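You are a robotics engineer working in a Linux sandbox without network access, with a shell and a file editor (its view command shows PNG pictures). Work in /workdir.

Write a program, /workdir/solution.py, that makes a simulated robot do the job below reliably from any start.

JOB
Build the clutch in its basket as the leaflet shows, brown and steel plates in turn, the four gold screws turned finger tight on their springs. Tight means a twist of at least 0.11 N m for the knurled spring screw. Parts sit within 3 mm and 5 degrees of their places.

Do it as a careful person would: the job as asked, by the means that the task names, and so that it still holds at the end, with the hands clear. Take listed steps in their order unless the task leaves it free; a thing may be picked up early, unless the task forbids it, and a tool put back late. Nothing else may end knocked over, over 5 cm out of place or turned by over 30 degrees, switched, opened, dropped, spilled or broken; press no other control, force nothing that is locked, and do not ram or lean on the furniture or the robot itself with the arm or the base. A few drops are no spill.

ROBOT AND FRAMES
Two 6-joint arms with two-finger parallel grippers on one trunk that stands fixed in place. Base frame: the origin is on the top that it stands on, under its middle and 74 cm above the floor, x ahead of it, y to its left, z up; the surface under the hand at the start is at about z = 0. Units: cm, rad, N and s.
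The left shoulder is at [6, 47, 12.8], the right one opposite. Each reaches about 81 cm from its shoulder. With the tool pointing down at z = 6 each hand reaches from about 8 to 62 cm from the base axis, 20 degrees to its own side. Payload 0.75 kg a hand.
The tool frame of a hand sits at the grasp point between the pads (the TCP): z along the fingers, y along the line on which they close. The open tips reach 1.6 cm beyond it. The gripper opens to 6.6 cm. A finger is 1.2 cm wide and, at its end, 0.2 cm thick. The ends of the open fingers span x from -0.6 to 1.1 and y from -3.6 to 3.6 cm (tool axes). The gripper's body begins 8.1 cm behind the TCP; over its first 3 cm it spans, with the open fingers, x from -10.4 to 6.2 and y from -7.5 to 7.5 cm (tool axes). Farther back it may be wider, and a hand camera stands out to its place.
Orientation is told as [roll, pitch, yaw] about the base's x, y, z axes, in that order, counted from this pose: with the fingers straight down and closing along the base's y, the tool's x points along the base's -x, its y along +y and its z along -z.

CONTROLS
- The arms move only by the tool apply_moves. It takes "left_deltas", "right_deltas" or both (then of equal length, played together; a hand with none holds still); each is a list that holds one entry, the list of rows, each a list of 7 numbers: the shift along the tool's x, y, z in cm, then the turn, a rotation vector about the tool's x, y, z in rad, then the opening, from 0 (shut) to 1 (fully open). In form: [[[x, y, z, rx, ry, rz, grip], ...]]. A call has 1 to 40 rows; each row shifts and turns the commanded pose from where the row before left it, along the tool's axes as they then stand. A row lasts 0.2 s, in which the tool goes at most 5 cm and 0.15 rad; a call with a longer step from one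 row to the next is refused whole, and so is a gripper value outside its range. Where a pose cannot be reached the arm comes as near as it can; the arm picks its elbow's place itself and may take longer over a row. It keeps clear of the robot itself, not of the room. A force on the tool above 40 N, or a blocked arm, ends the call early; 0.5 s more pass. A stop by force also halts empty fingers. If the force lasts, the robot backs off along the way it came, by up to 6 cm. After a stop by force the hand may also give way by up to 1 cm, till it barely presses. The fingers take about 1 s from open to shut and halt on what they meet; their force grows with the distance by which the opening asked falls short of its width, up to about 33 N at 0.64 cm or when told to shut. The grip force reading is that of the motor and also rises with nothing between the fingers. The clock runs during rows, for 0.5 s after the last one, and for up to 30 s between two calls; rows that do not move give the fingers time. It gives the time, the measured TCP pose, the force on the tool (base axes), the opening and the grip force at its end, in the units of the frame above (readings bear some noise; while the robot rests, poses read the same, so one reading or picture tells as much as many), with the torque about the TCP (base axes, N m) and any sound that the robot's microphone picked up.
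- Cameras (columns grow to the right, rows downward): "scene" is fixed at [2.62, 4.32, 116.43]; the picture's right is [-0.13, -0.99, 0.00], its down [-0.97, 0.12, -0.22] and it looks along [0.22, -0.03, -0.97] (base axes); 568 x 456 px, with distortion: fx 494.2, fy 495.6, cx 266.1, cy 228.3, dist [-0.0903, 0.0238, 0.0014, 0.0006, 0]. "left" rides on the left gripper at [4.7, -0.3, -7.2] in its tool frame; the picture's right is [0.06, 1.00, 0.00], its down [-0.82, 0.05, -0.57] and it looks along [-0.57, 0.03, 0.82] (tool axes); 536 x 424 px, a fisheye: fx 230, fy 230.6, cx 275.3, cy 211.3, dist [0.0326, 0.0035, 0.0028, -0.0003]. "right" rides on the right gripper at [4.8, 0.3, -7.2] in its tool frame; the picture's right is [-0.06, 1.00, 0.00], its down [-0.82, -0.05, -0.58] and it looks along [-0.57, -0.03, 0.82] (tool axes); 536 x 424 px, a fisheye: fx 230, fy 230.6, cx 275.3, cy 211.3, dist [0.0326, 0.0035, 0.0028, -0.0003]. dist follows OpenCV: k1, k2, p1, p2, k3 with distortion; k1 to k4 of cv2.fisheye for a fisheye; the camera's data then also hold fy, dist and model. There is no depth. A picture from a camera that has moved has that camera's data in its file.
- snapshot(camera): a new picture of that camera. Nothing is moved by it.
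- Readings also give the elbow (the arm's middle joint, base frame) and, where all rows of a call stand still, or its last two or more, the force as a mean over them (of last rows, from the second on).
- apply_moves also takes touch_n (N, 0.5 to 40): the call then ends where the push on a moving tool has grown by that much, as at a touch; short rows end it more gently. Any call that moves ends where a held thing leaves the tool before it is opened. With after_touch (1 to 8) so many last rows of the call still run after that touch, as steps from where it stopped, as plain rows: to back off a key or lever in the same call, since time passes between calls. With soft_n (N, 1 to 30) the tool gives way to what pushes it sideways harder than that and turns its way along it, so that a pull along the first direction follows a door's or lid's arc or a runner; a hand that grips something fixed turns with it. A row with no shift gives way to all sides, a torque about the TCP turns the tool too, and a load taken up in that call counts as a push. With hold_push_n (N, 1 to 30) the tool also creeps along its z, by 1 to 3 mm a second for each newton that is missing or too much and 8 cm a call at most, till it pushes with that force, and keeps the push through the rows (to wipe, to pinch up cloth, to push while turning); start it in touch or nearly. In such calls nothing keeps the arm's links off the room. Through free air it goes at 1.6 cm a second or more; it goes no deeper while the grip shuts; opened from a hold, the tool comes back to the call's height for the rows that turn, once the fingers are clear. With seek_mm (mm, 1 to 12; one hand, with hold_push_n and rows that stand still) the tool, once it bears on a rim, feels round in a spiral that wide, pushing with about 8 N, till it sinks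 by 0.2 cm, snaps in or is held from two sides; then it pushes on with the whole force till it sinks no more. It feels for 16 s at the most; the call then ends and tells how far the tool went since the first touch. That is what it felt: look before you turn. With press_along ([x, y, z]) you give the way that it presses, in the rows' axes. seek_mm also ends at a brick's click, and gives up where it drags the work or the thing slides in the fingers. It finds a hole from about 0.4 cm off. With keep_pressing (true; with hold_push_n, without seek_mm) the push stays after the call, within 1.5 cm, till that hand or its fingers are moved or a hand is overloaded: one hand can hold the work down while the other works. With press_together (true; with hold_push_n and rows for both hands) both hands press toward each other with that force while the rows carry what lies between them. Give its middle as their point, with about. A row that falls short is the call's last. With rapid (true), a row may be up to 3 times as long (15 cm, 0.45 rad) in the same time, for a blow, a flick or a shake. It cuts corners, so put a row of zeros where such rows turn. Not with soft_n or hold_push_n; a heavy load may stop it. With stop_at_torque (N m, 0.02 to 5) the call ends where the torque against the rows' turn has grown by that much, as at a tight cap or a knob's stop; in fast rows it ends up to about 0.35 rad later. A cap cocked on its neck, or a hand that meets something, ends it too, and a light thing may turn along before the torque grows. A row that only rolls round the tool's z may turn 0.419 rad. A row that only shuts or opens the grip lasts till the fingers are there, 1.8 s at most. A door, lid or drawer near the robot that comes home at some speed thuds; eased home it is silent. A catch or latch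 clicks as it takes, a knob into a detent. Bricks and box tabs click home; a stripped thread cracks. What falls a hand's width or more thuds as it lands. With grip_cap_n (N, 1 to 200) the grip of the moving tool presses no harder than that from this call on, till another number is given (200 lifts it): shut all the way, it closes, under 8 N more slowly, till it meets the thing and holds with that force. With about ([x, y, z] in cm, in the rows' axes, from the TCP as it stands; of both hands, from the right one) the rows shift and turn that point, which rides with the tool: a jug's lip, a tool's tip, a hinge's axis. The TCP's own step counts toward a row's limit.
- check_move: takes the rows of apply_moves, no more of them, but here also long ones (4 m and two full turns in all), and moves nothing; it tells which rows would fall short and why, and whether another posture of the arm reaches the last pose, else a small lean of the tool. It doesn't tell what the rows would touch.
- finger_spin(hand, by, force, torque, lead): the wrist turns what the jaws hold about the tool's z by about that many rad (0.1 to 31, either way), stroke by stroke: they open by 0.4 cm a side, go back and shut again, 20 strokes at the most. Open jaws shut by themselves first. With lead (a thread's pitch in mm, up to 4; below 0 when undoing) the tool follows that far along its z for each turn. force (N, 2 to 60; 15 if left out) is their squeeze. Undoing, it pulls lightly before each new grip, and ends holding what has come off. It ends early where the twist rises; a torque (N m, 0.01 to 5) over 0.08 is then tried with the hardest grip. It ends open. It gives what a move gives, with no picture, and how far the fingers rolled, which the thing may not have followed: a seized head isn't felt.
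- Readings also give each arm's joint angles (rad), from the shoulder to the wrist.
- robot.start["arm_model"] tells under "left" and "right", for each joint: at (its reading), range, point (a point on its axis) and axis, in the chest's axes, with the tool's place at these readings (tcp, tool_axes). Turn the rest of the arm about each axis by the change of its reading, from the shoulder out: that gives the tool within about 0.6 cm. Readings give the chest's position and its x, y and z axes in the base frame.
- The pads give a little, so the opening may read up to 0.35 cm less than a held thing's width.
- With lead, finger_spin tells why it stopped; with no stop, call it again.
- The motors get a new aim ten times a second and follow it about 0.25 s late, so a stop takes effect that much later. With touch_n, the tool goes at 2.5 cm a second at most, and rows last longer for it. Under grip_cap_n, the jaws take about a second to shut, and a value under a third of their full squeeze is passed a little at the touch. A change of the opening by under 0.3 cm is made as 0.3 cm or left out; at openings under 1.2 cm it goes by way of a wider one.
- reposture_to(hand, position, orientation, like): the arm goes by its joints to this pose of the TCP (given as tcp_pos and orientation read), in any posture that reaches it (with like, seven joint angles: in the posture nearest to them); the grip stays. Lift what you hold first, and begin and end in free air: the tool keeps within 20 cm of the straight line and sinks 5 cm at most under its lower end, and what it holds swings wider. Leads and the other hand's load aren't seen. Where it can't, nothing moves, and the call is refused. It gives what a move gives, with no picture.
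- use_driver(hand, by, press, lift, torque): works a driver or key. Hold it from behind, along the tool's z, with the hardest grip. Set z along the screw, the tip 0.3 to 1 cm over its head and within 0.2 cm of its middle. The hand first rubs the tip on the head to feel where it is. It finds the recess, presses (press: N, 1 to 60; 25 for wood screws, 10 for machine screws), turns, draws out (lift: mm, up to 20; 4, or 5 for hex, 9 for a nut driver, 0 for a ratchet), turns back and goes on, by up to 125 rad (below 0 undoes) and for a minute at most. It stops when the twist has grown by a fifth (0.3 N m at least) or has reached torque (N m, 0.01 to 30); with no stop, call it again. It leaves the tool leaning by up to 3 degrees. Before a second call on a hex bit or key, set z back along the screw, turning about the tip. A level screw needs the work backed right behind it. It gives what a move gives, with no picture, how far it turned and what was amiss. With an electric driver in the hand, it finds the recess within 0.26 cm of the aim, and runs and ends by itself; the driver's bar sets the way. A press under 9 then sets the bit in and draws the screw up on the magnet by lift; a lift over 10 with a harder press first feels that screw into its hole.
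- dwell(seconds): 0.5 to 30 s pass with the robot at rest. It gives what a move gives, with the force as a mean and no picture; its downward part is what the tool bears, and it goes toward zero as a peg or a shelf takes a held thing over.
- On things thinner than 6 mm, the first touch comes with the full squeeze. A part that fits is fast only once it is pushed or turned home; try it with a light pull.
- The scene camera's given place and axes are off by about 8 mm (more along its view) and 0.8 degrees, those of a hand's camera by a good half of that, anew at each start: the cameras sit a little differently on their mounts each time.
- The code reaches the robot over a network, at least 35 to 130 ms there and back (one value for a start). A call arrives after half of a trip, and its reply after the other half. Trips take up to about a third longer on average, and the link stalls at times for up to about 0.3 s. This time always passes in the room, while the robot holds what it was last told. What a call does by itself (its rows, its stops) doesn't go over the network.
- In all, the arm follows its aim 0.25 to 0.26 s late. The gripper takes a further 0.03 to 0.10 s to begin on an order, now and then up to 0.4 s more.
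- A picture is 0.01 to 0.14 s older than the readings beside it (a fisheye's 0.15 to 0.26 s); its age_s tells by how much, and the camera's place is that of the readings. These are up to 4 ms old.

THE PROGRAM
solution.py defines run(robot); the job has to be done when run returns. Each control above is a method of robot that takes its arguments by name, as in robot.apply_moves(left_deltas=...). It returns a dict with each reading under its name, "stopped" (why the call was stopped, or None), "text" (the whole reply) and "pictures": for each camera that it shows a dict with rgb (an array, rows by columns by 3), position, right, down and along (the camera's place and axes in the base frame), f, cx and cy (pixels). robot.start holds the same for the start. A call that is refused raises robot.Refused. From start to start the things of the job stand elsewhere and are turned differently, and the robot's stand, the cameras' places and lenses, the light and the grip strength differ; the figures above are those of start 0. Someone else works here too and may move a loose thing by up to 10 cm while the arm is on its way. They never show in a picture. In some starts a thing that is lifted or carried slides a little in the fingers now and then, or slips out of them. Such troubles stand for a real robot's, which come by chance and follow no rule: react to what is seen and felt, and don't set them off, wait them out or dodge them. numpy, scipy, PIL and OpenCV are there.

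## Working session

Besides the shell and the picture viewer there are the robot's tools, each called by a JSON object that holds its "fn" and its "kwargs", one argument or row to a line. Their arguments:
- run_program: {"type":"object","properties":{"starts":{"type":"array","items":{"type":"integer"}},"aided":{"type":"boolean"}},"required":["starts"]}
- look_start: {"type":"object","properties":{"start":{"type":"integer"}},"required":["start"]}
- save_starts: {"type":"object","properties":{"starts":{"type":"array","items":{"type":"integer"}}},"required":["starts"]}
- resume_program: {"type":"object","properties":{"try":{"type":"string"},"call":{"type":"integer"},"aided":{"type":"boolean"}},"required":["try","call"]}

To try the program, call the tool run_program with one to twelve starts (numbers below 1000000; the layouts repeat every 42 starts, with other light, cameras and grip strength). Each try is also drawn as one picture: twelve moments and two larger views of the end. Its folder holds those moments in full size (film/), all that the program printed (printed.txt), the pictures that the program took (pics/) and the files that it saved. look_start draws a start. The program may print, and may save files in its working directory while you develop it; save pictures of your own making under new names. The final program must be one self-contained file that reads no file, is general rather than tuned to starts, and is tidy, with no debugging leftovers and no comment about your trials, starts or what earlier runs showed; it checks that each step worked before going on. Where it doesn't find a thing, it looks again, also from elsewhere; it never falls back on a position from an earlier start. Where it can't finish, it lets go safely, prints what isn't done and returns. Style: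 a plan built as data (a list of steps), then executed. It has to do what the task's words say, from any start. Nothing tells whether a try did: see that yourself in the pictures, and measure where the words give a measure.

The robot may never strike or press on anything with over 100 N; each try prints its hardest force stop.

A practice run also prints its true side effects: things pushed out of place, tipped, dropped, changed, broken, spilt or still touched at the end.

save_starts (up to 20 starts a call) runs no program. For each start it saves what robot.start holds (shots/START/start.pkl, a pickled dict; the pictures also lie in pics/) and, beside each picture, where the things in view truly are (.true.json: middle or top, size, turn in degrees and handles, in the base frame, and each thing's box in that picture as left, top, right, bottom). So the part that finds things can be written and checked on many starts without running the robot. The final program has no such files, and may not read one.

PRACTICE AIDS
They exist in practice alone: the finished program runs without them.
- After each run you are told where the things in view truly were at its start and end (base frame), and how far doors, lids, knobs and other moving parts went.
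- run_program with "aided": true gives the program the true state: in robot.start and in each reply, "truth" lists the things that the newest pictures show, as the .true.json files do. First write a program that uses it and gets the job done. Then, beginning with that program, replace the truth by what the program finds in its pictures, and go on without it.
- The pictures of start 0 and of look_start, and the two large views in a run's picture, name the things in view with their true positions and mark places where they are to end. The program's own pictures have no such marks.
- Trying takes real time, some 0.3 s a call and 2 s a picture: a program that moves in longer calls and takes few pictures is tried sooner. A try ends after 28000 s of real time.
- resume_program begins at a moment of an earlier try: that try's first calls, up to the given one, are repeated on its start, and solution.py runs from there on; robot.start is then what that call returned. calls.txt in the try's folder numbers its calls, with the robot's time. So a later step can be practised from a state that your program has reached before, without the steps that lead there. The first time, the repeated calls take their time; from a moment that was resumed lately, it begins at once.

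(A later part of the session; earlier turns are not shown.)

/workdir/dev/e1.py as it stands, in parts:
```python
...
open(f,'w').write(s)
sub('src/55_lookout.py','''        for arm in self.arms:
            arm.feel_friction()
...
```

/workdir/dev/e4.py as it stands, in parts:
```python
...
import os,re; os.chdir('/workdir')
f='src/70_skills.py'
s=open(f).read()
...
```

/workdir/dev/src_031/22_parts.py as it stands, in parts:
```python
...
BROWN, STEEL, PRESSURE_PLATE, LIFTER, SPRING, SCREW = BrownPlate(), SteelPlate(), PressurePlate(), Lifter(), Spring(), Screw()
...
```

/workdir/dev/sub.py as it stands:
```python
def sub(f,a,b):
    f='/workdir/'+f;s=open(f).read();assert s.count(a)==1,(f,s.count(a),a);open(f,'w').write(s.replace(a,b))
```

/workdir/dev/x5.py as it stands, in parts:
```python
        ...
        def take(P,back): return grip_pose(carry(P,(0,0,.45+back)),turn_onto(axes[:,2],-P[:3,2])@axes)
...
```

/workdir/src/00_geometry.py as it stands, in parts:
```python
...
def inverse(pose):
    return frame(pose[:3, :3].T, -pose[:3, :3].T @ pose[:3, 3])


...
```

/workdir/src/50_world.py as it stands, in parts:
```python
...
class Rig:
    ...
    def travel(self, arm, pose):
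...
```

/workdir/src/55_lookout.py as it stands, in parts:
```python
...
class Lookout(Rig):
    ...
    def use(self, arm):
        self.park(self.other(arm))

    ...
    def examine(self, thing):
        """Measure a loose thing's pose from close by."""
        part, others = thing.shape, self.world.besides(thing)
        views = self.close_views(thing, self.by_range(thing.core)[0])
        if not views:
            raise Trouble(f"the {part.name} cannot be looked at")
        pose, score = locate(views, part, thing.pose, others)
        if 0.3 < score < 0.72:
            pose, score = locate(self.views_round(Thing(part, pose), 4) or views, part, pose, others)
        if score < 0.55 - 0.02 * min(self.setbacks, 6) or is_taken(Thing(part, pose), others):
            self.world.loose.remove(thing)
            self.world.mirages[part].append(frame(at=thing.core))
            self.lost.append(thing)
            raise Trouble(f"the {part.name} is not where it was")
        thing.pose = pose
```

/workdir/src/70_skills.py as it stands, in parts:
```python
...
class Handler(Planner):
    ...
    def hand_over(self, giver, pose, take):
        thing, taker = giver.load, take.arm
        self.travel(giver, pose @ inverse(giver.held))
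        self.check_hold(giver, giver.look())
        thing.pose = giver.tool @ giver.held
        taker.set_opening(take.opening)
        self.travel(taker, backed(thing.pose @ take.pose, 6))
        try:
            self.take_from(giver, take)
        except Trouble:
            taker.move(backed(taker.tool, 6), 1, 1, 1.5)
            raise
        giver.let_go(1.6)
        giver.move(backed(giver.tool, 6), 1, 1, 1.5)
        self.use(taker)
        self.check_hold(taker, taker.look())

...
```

```bash
cd /workdir; cat src/30_arm.py
```

```text
# ---------------------------------------------------------------- the arms

JOINTS = [0, 1, 3, 4, 5, 6]
LEVERS = np.array([50, 50, 45, 20, 22, 11])
SMOOTH_JOINTS, WRIST_JOINTS = [1, 3, 4, 5], [3, 4]
SAG = np.array([0, 0.0115, 0.0135, 0.031, 0.007, 0])
FRICTION, LOADED_FRICTION = np.array([0.0046, 0.001, 0.001, 0.0023, 0.0027, 0.0043]), np.array([0, 0.0074, 0.0068, 0, 0, 0])
MOST_TRIM = 0.009


def angle_about(axis, a, b):
    return np.arctan2(axis @ cross(a, b), a @ b - (a @ axis) * (b @ axis))


class Linkage:
    """An arm's ideal geometry: waist, shoulder, elbow and a ball wrist."""

    def __init__(self, model, chest):
        self.rest = np.array(model["at"])[JOINTS]
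        self.limits = np.array(model["range"])[JOINTS]
        self.points = carry(chest, np.array(model["point"])[JOINTS])
        self.axes = unit(np.array(model["axis"])[JOINTS]) @ chest[:3, :3].T
        self.rest_tool = chest @ frame(squared_up(np.array(model["tool_axes"], float).T), model["tcp"])
        self.roll_sense = np.sign(self.axes[5] @ self.rest_tool[:3, 2])

    def links(self, angles):
        moved = [np.eye(4)]
        for point, axis, angle in zip(self.points, self.axes, angles - self.rest):
            turn = rot(axis * angle)
            moved.append(moved[-1] @ frame(turn, point - turn @ point))
        return moved[1:]

    def tool(self, angles):
        return self.links(angles)[-1] @ self.rest_tool

    def forearm(self, angles):
        return carry(self.links(angles)[2], np.linspace(self.points[2], self.points[4], 6))

    def lags(self, angles):
        """By how much each joint trails its aim: from the weight beyond it, and from its friction."""
        links = self.links(angles)
        places = np.array([carry(link, point) for link, point in zip(links, self.points)])
        axes = np.array([link[:3, :3] @ axis for link, axis in zip(links, self.axes)])
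        masses = (places[2], 0.3 * (np.arange(6) < 2)), (places[4], 0.5 * (np.arange(6) < 3)), ((links[-1] @ self.rest_tool)[:3, 3], 0.4)
        moments = sum(mass * np.cross(axes, place - places)[:, 2] for place, mass in masses) / 30
        return SAG * moments, FRICTION + LOADED_FRICTION * np.abs(moments)

    def solve(self, pose):
        """Joint angles for a tool pose, elbow up and wrist bent down; None beyond the reach."""
        waist, lift, bend, twist, pitch, roll = self.axes
        shoulder, elbow, wrist = self.points[[1, 2, 4]]
        motion = pose @ inverse(self.rest_tool)
        goal, upper, fore = carry(motion, wrist) - shoulder, elbow - shoulder, wrist - elbow
        cosine = (goal @ goal - upper @ upper - fore @ fore) / (2 * np.sqrt((upper @ upper) * (fore @ fore)))
        if abs(cosine) > 1:
            return None
        first = angle_about(waist, wrist - shoulder, goal)
        third = np.arccos(cosine) - angle_about(bend, upper, fore)
        second = angle_about(lift, upper + rot(bend * third) @ fore, rot(-waist * first) @ goal)
        left = (rot(waist * first) @ rot(lift * second) @ rot(bend * third)).T @ motion[:3, :3]
        fifth = np.arccos(np.clip(-twist @ left @ roll, -1, 1)) - np.arccos(-twist @ roll)
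        fifth *= np.sign(angle_about(pitch, -twist, roll))
        fourth = angle_about(twist, rot(pitch * fifth) @ roll, left @ roll)
        sixth = angle_about(roll, pitch, (rot(twist * fourth) @ rot(pitch * fifth)).T @ left @ pitch)
        return wrapped(self.rest + np.array([first, second, third, fourth, fifth, sixth]))


class Arm:
    """One arm: where its hand truly is, and how to bring it somewhere in spite of the joints' friction."""
    ERROR_SIZES = np.r_[0.03, 0.012, 0.012, 0.06, 0.05, 0.06, 2.0, 2.0, 0.3, 0.008, 0.008, 0.008, 0.06, 0.06, 0.08, 0.004, 0.004, 0.004]

    def __init__(self, robot, side):
        self.robot, self.side = robot, side
        start = robot.start
        chest = frame(squared_up(np.array(start["chest axes"], float).T), start["chest position"])
        self.linkage = Linkage(start["arm_model"][side], chest)
        self.set_errors(np.zeros(18))
        self.note(start)
        self.aim, self.trim, self.anchored = self.angles, np.zeros(6), False
        self.grip = 1.0
        self.white = np.ones(3)
        self.load = self.held = self.grasped = None
        self.attempts = 0
        self.mount = camera_mount(start["pictures"][side], self.linkage.tool(self.angles), self.opening)

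    def set_errors(self, errors):
        """Offsets of the joints' readings, of the arm's foot and of the fingers."""
        self.errors = errors
        foot = frame(at=self.linkage.points[0])
        self.foot = foot @ nudge(errors[6:12]) @ inverse(foot)
        self.hand = nudge(errors[12:])

    def reading(self, name):
        return np.array(self.reply[f"{self.side}_{name}"], float)

    def note(self, reply):
        """Take in a reply; the tool's pose tells the joint angles more finely than their own readings."""
        self.reply = reply
        coarse = self.reading("joint angles")[JOINTS]
        fine = self.linkage.solve(frame(Rotation.from_euler("xyz", self.reading("orientation")).as_matrix() @ DOWN, self.reading("tcp_pos")))
        self.angles = fine if fine is not None and np.abs(fine - coarse).max() < 0.03 else coarse
        self.opening = float(self.reading("grip_width"))

    def tool_at(self, angles):
        return self.foot @ self.linkage.tool(angles + self.errors[:6]) @ self.hand

    @property
    def tool(self):
        return self.tool_at(self.angles)

    @property
    def shoulder(self):
        return carry(self.foot, self.linkage.points[1])

    def bearing(self, point):
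        return np.arctan2(*(point[:2] - self.shoulder[:2])[::-1])

    def range_to(self, point):
        return np.hypot(*(point[:2] - self.shoulder[:2]))

    def hull(self, angles):
        """Forearm, hand and load as balls."""
        hand = fingers(max(self.opening, self.grip * FULL_OPENING), ROUGH_FINGER) + HAND_BODY
        if self.load:
            hand += self.load.shape.hull.moved(self.held)
        return hand.moved(self.tool_at(angles)) + Balls.at(self.linkage.forearm(angles), 4.5).moved(self.foot)

    def solve(self, pose):
        """The joints' readings at a true tool pose, or None where the arm cannot work well."""
        angles = self.linkage.solve(inverse(self.foot) @ pose @ inverse(self.hand))
        if angles is None:
            return None
        angles = wrapped(angles - self.errors[:6])
        low, high = self.linkage.limits.T
        fits = np.all((angles > low + 0.06) & (angles < high - 0.06)) and angles[2] > 0.4 and angles[4] > 0.25
        return angles if fits else None

    def strain(self, pose):
        """How awkward a tool pose is for the arm; infinite where it is out of reach."""
        angles = self.solve(pose)
        if angles is None:
            return np.inf
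        _, lift, bend, twist, pitch, roll = angles
        near_ends = [0.9 - bend, bend - 2.4, 0.7 - pitch, pitch - 1.95, abs(roll) - 2.6, abs(twist) - 2.5, -1.4 - lift]
        return 12 * np.sum(np.maximum(near_ends, 0) ** 2) + 0.25 * twist ** 2 + 0.04 * roll ** 2

    def view_from(self, picture):
        view = View(picture, self.tool @ self.mount, self.white)
        view.angles = self.angles
        mask_hand(view, self.tool, self.opening)
        return view

    def look(self):
        return self.view_from(self.robot.snapshot(camera=self.side)["pictures"][self.side])

    def look_pose(self, target, azimuth, slant, distance, aside=0.0):
        """The tool pose that has a point in the free part of the picture."""
        axes = hand_axes(azimuth, slant)
        return frame(axes, target - axes @ (self.mount[:3, 3] + distance * unit(np.array([-0.12, aside, 1]))))

    def send(self, rows, **options):
        self.note(self.robot.apply_moves(**{self.side + "_deltas": [[[*map(float, row), self.grip] for row in rows]]}, **options))
        self.anchored &= not self.reply["stopped"]
        return self.reply["stopped"]

    def anchor(self):
        """Name the commanded pose outright after a stop or a long way; rows only add to it, and their errors add up."""
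        if self.anchored:
            return
        self.aim, self.trim = self.angles + self.linkage.lags(self.angles)[0], np.zeros(6)
        pose = self.linkage.tool(self.aim)
        orientation = Rotation.from_matrix(pose[:3, :3] @ DOWN).as_euler("xyz")
        try:
            self.note(self.robot.reposture_to(hand=self.side, position=pose[:3, 3].tolist(), orientation=orientation.tolist(),
                                              like=np.insert(self.aim, 2, 0).tolist()))
            self.anchored = not self.reply["stopped"]
        except self.robot.Refused:
            pass

    def play(self, aims, pause=2, **options):
        """Command a series of joint angles, one row each."""
        poses = [self.linkage.tool(angles) for angles in (self.aim, *aims)]
        rows = [difference(a, b) for a, b in zip(poses, poses[1:])] + [np.zeros(6)] * pause
        for first in range(0, len(rows), 40):
            stopped = self.send(rows[first:first + 40], **options)
            if stopped:
                raise Stopped(f"the {self.side} arm was stopped: {stopped}")
        self.aim = aims[-1]

    def follow(self, path, pace=4.0):
        """Go through joint postures, leading each joint by its sag and its friction; pace is in cm a row."""
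        self.anchor()
        aims, last = [self.aim], self.angles
        for angles in path:
            sag, friction = self.linkage.lags(angles)
            lead = friction * np.sign(angles - last) * (np.abs(angles - last) > 0.0006)
            taken_up = last + self.linkage.lags(last)[0] + self.trim + lead
            if np.abs(taken_up - aims[-1]).max() > 0.004 and np.abs(angles - last).max() > 0.02:
                aims += self.spaced(aims[-1], taken_up, 4.0)
            aims += self.spaced(aims[-1], angles + sag + self.trim + lead, pace)
            began, last = last, angles
        self.anchored &= np.abs(last - self.angles).max() < 0.3
        self.play(aims[1:])
        lag = self.aim - self.angles - sag
        if np.abs(lag).max() > 0.08:
            self.anchored = False
            raise Stopped(f"the {self.side} arm fell short of its aim")
        moved = (self.angles - began) * np.sign(lead) > 0.002
        trim = np.where(moved, 0.6 * self.trim + 0.4 * (lag - lead), np.clip(self.trim, lag - friction, lag + friction))
        self.trim = np.clip(trim, -MOST_TRIM, MOST_TRIM)

    def relax(self):
        """Aim at where the arm is, so that it pushes on nothing."""
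        self.trim = np.zeros(6)
        self.follow([self.angles])

    def spaced(self, a, b, pace):
        rough = [self.linkage.tool(a + (b - a) * share) for share in np.linspace(0, 1, 7)]
        steps = np.array([difference(p, q) for p, q in zip(rough, rough[1:])])
        longest = max(np.linalg.norm(steps[:, :3], axis=1).max() / pace, np.linalg.norm(steps[:, 3:], axis=1).max() / min(0.13, 0.06 * pace))
        count = max(1, int(np.ceil(6 * longest)))
        return [a + (b - a) * (k + 1) / count for k in range(count)]

    def line_to(self, pose):
        """Postures along the straight way to a pose, or None where a part of it is out of reach."""
        start = self.tool
        step = difference(start, pose)
        count = int(np.ceil(max(np.linalg.norm(step[:3]) / 1.5, np.linalg.norm(step[3:]) / 0.12, 1e-3)))
        path = [self.solve(blend(start, pose, (k + 1) / count)) for k in range(count)]
        if any(angles is None for angles in path) or np.abs(np.diff([self.angles, *path], axis=0)).max() > 0.8:
            return None
        return path

    @staticmethod
    def adjusted(angles, joints, misses):
        """A posture in which some joints are turned so that misses(angles) become least."""
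        angles = angles.copy()
        for _ in range(3):
            miss = misses(angles)
            slopes = np.stack([(misses(angles + step) - miss) / 1e-5 for step in 1e-5 * np.eye(6)[joints]], 1)
            angles[joints] -= np.linalg.solve(slopes.T @ slopes + np.eye(len(joints)), slopes.T @ miss)
        return angles

    def creep_to(self, pose, point):
        """A short way by shoulder and wrist alone, which is truer; None where it would tilt the tool too much."""
        axis = self.held[:3, 2] if self.load and self.load.shape.folds else Z

        def misses(angles):
            tool = self.tool_at(angles)
            return np.r_[carry(tool, point) - carry(pose, point), 5 * difference(pose, tool)[3:] @ axis]

        angles = self.adjusted(self.angles, SMOOTH_JOINTS, misses)
        tilt = np.linalg.norm(difference(pose, self.tool_at(angles))[3:])
        return [angles] if tilt < 0.028 and np.linalg.norm(misses(angles)) < 0.02 else None

    def miss(self, pose, points=TIP, height=0.5):
        """How far points of the tool are from their places in a pose; height is what their height counts."""
        off = np.atleast_2d(carry(self.tool, points) - carry(pose, points))
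        tilt = np.linalg.norm(difference(pose, self.tool)[3:])
        return np.hypot(np.hypot(off[:, 0], off[:, 1]).max(), height * off[:, 2].mean()) + 5 * max(0.0, tilt - 0.032)

    def move(self, pose, within=0.3, tries=3, pace=2.0, points=TIP, height=0.5):
        """Go straight to a pose and correct until the readings show it; tells whether they do."""
        for attempt in range(tries):
            if self.miss(pose, points, height) <= within:
                return True
            path = (self.miss(pose, points, 1) < 1.2 and self.creep_to(pose, np.atleast_2d(points).mean(0))) or self.line_to(pose)
            if path is None:
                raise Trouble(f"the {self.side} arm cannot reach a pose")
            self.follow(path, pace if attempt == 0 else 0.5)
        return self.miss(pose, points, height) <= within

    def press(self, force, **options):
        """Feel downward until the hand pushes with a force, then ease off."""
        self.send([np.zeros(6)] * 4, hold_push_n=force, press_along=(-self.tool[2, :3]).tolist(), **options)
        self.anchored = False
        self.anchor()

    def wind(self, by, place, **options):
        """Roll the hand by its wrist alone, the finger tips about a place; gives the torque that remains against it."""
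        self.anchor()
        axis = self.linkage.tool(self.angles)[:3, 2]
        rolled = self.angles + np.outer(np.linspace(0, by, 2 + int(abs(by) / 0.41))[1:], self.linkage.roll_sense * np.eye(6)[5])
        postures = [self.adjusted(start, WRIST_JOINTS, lambda angles: (carry(self.tool_at(angles), TIP) - place)[:2]) for start in rolled]
        try:
            self.play([angles + self.linkage.lags(angles)[0] + self.trim for angles in postures], pause=0, rapid=True, **options)
        except Stopped:
            if not self.resisted:
                raise
        return -np.sign(by) * self.reading("torque") @ axis

    @property
    def resisted(self):
        return "torque grew" in (self.reply["stopped"] or "")

    def set_opening(self, width, **options):
        self.grip = float(np.clip(width / FULL_OPENING, 0, 1))
        self.send([np.zeros(6)], **options)

    def shut(self, squeeze):
        self.set_opening(0, grip_cap_n=squeeze)
        self.send([np.zeros(6)] * 2)

    def let_go(self, by):
        with suppress(Stopped):
            self.relax()
        self.set_opening(self.opening + by)
        self.load = self.held = self.grasped = None
        self.send([np.zeros(6)] * 2)
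```

```bash
cd /workdir; cp -r src dev/src_033; cd dev; cat sub.py; cat build.py; cat > e.py <<'EOF'
from sub import sub
sub('src/70_skills.py', """        thing, taker = giver.load, take.arm
        self.travel(giver, pose @ inverse(giver.held))
""", """        thing, taker = giver.load, take.arm
        self.use(giver)
        self.travel(giver, pose @ inverse(giver.held))
""")
sub('src/55_lookout.py', """        if 0.3 < score < 0.72:
""", """        if 0.3 < score < (0.84 if part is SCREW else 0.72):
""")
EOF
PYTHONPATH=. python e.py; cd ..; grep -n "0.84\|self.use(giver)" src/*.py; cat src/45_finding.py
```

```text
def sub(f,a,b):
    f='/workdir/'+f;s=open(f).read();assert s.count(a)==1,(f,s.count(a),a);open(f,'w').write(s.replace(a,b))
import sys,glob
parts=[open(f).read().strip('\n') for f in sorted(glob.glob('/workdir/src/*.py'))]
args=sys.argv[1:]
if args!=['final']:
    parts+=[open(f'/workdir/dev/{a}.py').read() for a in args]+[open('/workdir/dev/rec.py').read()]
open('/workdir/solution.py','w').write('\n\n\n'.join(parts)+'\n')
compile(open('/workdir/solution.py').read(),'solution','exec')
src/55_lookout.py:194:        if 0.3 < score < (0.84 if part is SCREW else 0.72):
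src/70_skills.py:72:        self.use(giver)
# ---------------------------------------------------------------- finding things in pictures

class Chart:
    """The pictures laid onto a level plane and averaged."""
    CELL = 0.2

    def __init__(self, views, low, high, z):
        self.points = lattice(np.arange(low[0], high[0], self.CELL), np.arange(low[1], high[1], self.CELL), [z])[:, :, 0]
        self.sheets = []
        for view in views:
            distance = np.linalg.norm(self.points - view.eye, axis=2)
            pixels = view.project(self.points).astype(np.float32)
            weight = view.sample(view.clear, pixels) * ramp((view.eye[2] - z) / distance, 0.3, 0.7) * (30 / distance) ** 3
            self.sheets.append((view, pixels, weight.astype(np.float32)))
        self.cover = sum(weight for _, _, weight in self.sheets)

    def of(self, colour):
        return sum(weight * view.shows(colour, pixels) for view, pixels, weight in self.sheets) / (self.cover + 0.01)

    def matches(self, shape, turns, least):
        """Scores and level poses, the best first, at which the shape's footprint has its colour and the border round it has not."""
        cells = int((shape.size + shape.border) / self.CELL)
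        ticks = self.CELL * np.arange(-cells, cells + 1)
        layer, scores = self.of(shape.colours[0]), []
        for turn in turns:
            gap = shape.footprint(lattice(ticks, ticks, [0])[:, :, 0] @ rot(turn * Z))
            inner, outer = gap < 0, (gap > 0.35 * shape.border) & (gap < shape.border)
            scores.append(cv2.filter2D(layer, -1, inner / inner.sum() - outer / outer.sum(), borderType=cv2.BORDER_REPLICATE))
        best = np.max(scores, 0)
        peaks = np.argwhere((best > least) & (best == ndimage.maximum_filter(best, int(min(shape.size, 6) / self.CELL) | 1)))
        return [(best[i, j], shift(*self.points[i, j]) @ yawed(turns[np.argmax([score[i, j] for score in scores])]))
                for i, j in sorted(peaks, key=lambda peak: -best[tuple(peak)])]


def best_views(views, points, others, count):
    """The nearest views that show most of the points."""
    near = sorted(views, key=lambda view: np.linalg.norm(view.eye - points.mean(0)))
    near = [view for view in near if view.sees(points).mean() > 0.55][:2 * count]
    return [view for view in near if in_sight(view, points, others).mean() > 0.5][:count]


def find_fixtures(views, shape, chart, others):
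    fits = []
    for _, guess in chart.matches(shape, shape.turns, 0.12)[:3 * shape.most]:
        pose = frame(guess[:3, :3], guess[:3, 3] * [1, 1, 0])
        chosen = best_views(views, carry(pose, shape.edges(Z)[0][0].points), [], 4)
        fits.append(fit_edges(chosen, outline_of(shape, others), pose, [1, 1, 0.1, 0.005, 0.005, 0.1], shape.reaches))
    found = []
    for fit in sorted(fits, key=lambda fit: -fit.support):
        if fit.support > 0.55 and fit.count > 60 and all(thing.distance(carry(fit.pose, Z)) > 3 for thing in found + others):
            found.append(Thing(shape, shift(*fit.pose[:2, 3], 0) @ yawed(heading(fit.pose))))
    return found[:shape.most]


class Shadows:
    """How well a part, turned in various ways about its core, covers its colours in the pictures."""

    def __init__(self, views, part, core, turns):
        self.part, self.core, self.turns = part, core, np.array(turns)
        self.marks = [(view, *self.cast(view)) for view in views]

    def cast(self, view):
        """March a sheaf of rays up to the part; gives where each comes nearest, and its weight for each colour."""
        part = self.part
        reach = np.linalg.norm(part.hull.centres - part.core, axis=1).max() + part.margin
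        ticks = np.arange(-reach, reach, part.grain)
        sheaf = lattice(ticks, ticks, [0]).reshape(-1, 3)
        sheaf = sheaf[np.linalg.norm(sheaf, axis=1) < reach] @ turn_onto(Z, unit(self.core - view.eye)).T
        rays = unit(sheaf + self.core - view.eye)
        points, rays = (sheaf - reach * rays) @ self.turns + part.core, rays @ self.turns
        closest, gap = points, np.full(points.shape[:2], np.inf)
        for _ in range(16):
            ahead = part.distance(points)
            closest, gap = np.where((ahead < gap)[..., None], points, closest), np.minimum(gap, ahead)
            points = points + rays * np.maximum(ahead, 0)[..., None]
        struck = np.argmin([solid.distance(closest) for solid in part.solids], 0)
        offsets = (closest - part.core) @ self.turns.transpose(0, 2, 1)
        seen = view.sees(self.core + offsets)
        hits = {colour: seen & (gap < 0.03) & np.array([own is colour for own in part.colours])[struck] for colour in part.colours}
        border = seen & (gap > 0.08) & (gap < part.margin)
        area = hits[part.colours[0]].sum(1, keepdims=True) + 3
        weights = {colour: 1.5 * hit / area for colour, hit in hits.items()}
        weights[part.colours[0]] = hits[part.colours[0]] / area - border / (border.sum(1, keepdims=True) + 3)
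        used = np.argsort(gap >= part.margin, axis=1, kind="stable")[:, :(gap < part.margin).sum(1).max()]
        return np.take_along_axis(offsets, used[..., None], 1), {colour: np.take_along_axis(weight, used, 1) for colour, weight in weights.items()}

    def rate(self, shifts):
        """A score up to about 1 for each shift (rows) and turn (columns)."""
        scores = 0
        for view, offsets, weights in self.marks:
            slides = view.project(self.core + shifts) - view.project(self.core)
            pixels = view.project(self.core + offsets).astype(np.float32) + slides.astype(np.float32)[:, None, None]
            scores += sum(((view.shows(colour, pixels) - 0.3) * weight).sum(2) for colour, weight in weights.items())
        lowest = [self.part.lowest(self.pose(turn)) for turn in self.turns] + shifts[:, 2:]
        return scores / len(self.marks) - 0.5 * np.maximum(-0.15 - lowest, 0)

    def pose(self, turn, moved=0.0):
        return frame(turn, self.core + moved - turn @ self.part.core)

    def best(self, step, across, upward, count=1):
        """The best poses and their scores within some steps, no two turned alike."""
        level = step * np.arange(-across, across + 1)
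        shifts = lattice(level, level, step * np.arange(-upward, upward + 1)).reshape(-1, 3)
        scores = self.rate(shifts) - 0.01 * np.linalg.norm(shifts, axis=1, keepdims=True)
        chosen = []
        for k in np.argsort(-scores.max(0)):
            if len(chosen) < count and all(self.turns[k][:, 2] @ self.turns[j][:, 2] < np.cos(self.part.unlike) for j in chosen):
                chosen.append(k)
        return [(self.pose(self.turns[k], shifts[scores[:, k].argmax()]), scores[:, k].max()) for k in chosen]


def refit(view, thing, others, pivot, sigma, reaches):
    """Fit a thing to a picture; sigma is the doubt in its pose, along and about the axes of a pivot."""
    offset, outline = inverse(pivot) @ thing.pose, outline_of(thing.shape, others)
    fit = fit_edges([view], lambda view, pose: [(edges.moved(offset), judge) for edges, judge in outline(view, pose @ offset)], pivot, sigma, reaches)
    return replace(fit, pose=fit.pose @ offset)


def swung(pivot, by):
    """The motion that turns things about a pivot's y."""
    return pivot @ frame(rot(by * Y)) @ inverse(pivot)


def fit_held(view, part, held, slides, swings):
    """The best fit of a part in the fingers, tried up to some steps of sliding and swinging from where it was held."""
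    pad = view.tool @ frame(at=PAD)
    fits = []
    for slide, swing in product(range(-slides, slides + 1), range(-swings, swings + 1)):
        guess = Thing(part, pad @ nudge([0.1 * slide, 0, 0.05 * slide, 0, 0.065 * swing, 0]) @ frame(at=-PAD) @ held)
        fit = refit(view, guess, [], pad, [0.12, 0.04, 0.07 + 0.04 * slides, 0.03, 0.06, 0.03], part.reaches)
        fits.append((fit.support * min(1, fit.count / 30) - 0.01 * np.hypot(slide, swing), fit))
    return max(fits, key=lambda entry: entry[0])[1]


def shadow_score(views, part, pose):
    return Shadows(views, part, carry(pose, part.core), [pose[:3, :3]]).rate(np.zeros((1, 3)))[0, 0]


def face_colour(views, part, pose, others):
    """How much of its usual colour the pictures show on a part's upper face."""
    face = carry(pose, part.face)
    shown = [view.shows(part.colours[0], view.project(face[in_sight(view, face, others)]))
             for view in views if unit(view.eye - pose[:3, 3]) @ pose[:3, 2] > 0.3]
    return sum(map(np.sum, shown)) / (part.coloured * sum(map(len, shown)) + 1)


def likeness(views, part, fit, others):
    """A score up to about 1. A plate need not stand out by its colour: it may lie on bare metal, or lean and mirror the table."""
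    score = (1 - part.edge_share) * shadow_score(views, part, fit.pose) + part.edge_share * fit.support
    if not part.folds:
        return score
    return max(score, (fit.support - 0.1) * max(ramp(face_colour(views, part, fit.pose, others), 0.3, 0.8), ramp(lean(fit.pose), 0.15, 0.4)))


def keyed(views, part, pose):
    """A plate's pose, turned about its axis until its tabs, teeth or holes meet the pictures."""
    marks = [(view, *part.edges(carry(inverse(pose), view.eye))[-1]) for view in views]
    turns = [pose[:3, :3] @ rot(turn * Z) for turn in np.arange(0, 2 * np.pi / part.folds, 0.045)]
    shadows = Shadows(views, part, carry(pose, part.core), turns)
    edges = [np.mean([find_edges(view, edges.moved(shadows.pose(turn)), 2, judge)[2].mean() for view, edges, judge in marks]) for turn in turns]
    return shadows.pose(turns[np.argmax(edges + 2 * shadows.rate(np.zeros((1, 3)))[0])])


def agreed(views, part, pose, others):
    """Each picture is a little off by itself, so the place is the mean of what they show singly."""
    depth = 0.02 if part is SPRING else 0.5
    fits = [fit_edges([view], outline_of(part, others), pose, [0.4, 0.4, depth, 0.01, 0.01, 0.01], (3, 2, 1.5)) for view in views]
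    weights = [np.linalg.inv(fit.covariance[:3, :3] + 0.12 ** 2 * np.eye(3)) for fit in fits]
    return pose @ frame(at=np.linalg.solve(sum(weights), sum(weight @ difference(pose, fit.pose)[:3] for weight, fit in zip(weights, fits))))


def polished(views, part, pose, others):
    """A part's pose fitted to the pictures' edges from close to it; and a score up to about 1."""
    sigma = [0.2, 0.2, 0.2, 0.12, 0.12, 0.05]
    if part.folds:
        pose = keyed(views, part, fit_edges(views, outline_of(part, others, slice(1)), pose, sigma, (5, 3, 2)).pose)
    fit = fit_edges(views, outline_of(part, others), pose, sigma, (4, 3, 2, 1.5))
    return fit.pose, likeness(views, part, fit, others)


def locate(views, part, guess, others, finely=True):
    """The pose of a part whose core lies near the guess, turned in any way; and a score up to about 1."""
    pose, steps = guess, round(1 / part.grain)
    for _ in range(1 + finely):
        (pose, score), = Shadows(views, part, carry(pose, part.core), [pose[:3, :3]]).best(1.5 * part.grain, steps, steps)
        if score > 0.5:
            break
    results = [polished(views, part, guess, others) if finely and part.folds else (pose, 0.0)]
    turns = [turn_onto(guess[:3, 2], axis) @ guess[:3, :3] for axis in part.axes]
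    guesses = Shadows(views, part, carry(pose, part.core), turns).best(part.grain, 1, 1, part.guesses if finely else 1) if score > 0.12 else []
    for pose, _ in guesses:
        (pose, score), = Shadows(views, part, carry(pose, part.core), [pose[:3, :3]]).best(part.grain / 2, 3, 3)
        if finely or part.folds:
            pose, score = polished(views, part, pose, others)
        results.append((pose, score))
        if len(results) > 4 and max(score for _, score in results) > 0.86:
            break
    pose, score = max(results, key=lambda result: result[1] + 0.04 * part.is_steady(result[0]))
    return (agreed(views, part, pose, others) if finely else pose), score


def is_taken(thing, others):
    """Whether other things already fill the place of a thing."""
    if isinstance(thing.shape, SmallPart):
        return any(other.distance(thing.core) < 0.35 or (other.shape is SPRING and np.linalg.norm(other.core - thing.core) < 1.2) for other in others)
    return any(np.mean(other.distance(carry(thing.pose, thing.shape.face)) < 0.35) > 0.4 for other in others)


def is_borne(thing, others):
    """Whether a thing lies on the table or on other things."""
    return thing.shape.lowest(thing.pose) < 1.6 or any(other.distance(thing.rims).min() < 0.7 for other in others)


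def find_parts(views, part, charts, others, count, rejected=()):
    """Up to count such parts beside the other things, the surest first."""
    found, tried = [], list(rejected)
    for _, guess in sorted((match for chart in charts for match in chart.matches(part, [0.0], 0.14)), key=lambda match: -match[0]):
        thing = Thing(part, guess @ frame(at=-part.core))
        known = others + [earlier for earlier, _ in found]
        if is_taken(thing, known) or not is_borne(thing, known) or any(apart(guess, earlier) < 1.3 for earlier in tried):
            continue
        if len(tried) > len(rejected) + count + 6 or sum(score > 0.62 for _, score in found) >= count:
            break
        tried.append(guess)
        chosen = best_views(views, thing.rims, others, 4)
        if len(chosen) > 1:
            thing.pose, score = locate(chosen, part, thing.pose, others, finely=False)
            if score > part.least_score and not is_taken(thing, known):
                found.append((thing, score))
    return [thing for thing, _ in sorted(found, key=lambda entry: -entry[1])[:count]]
```

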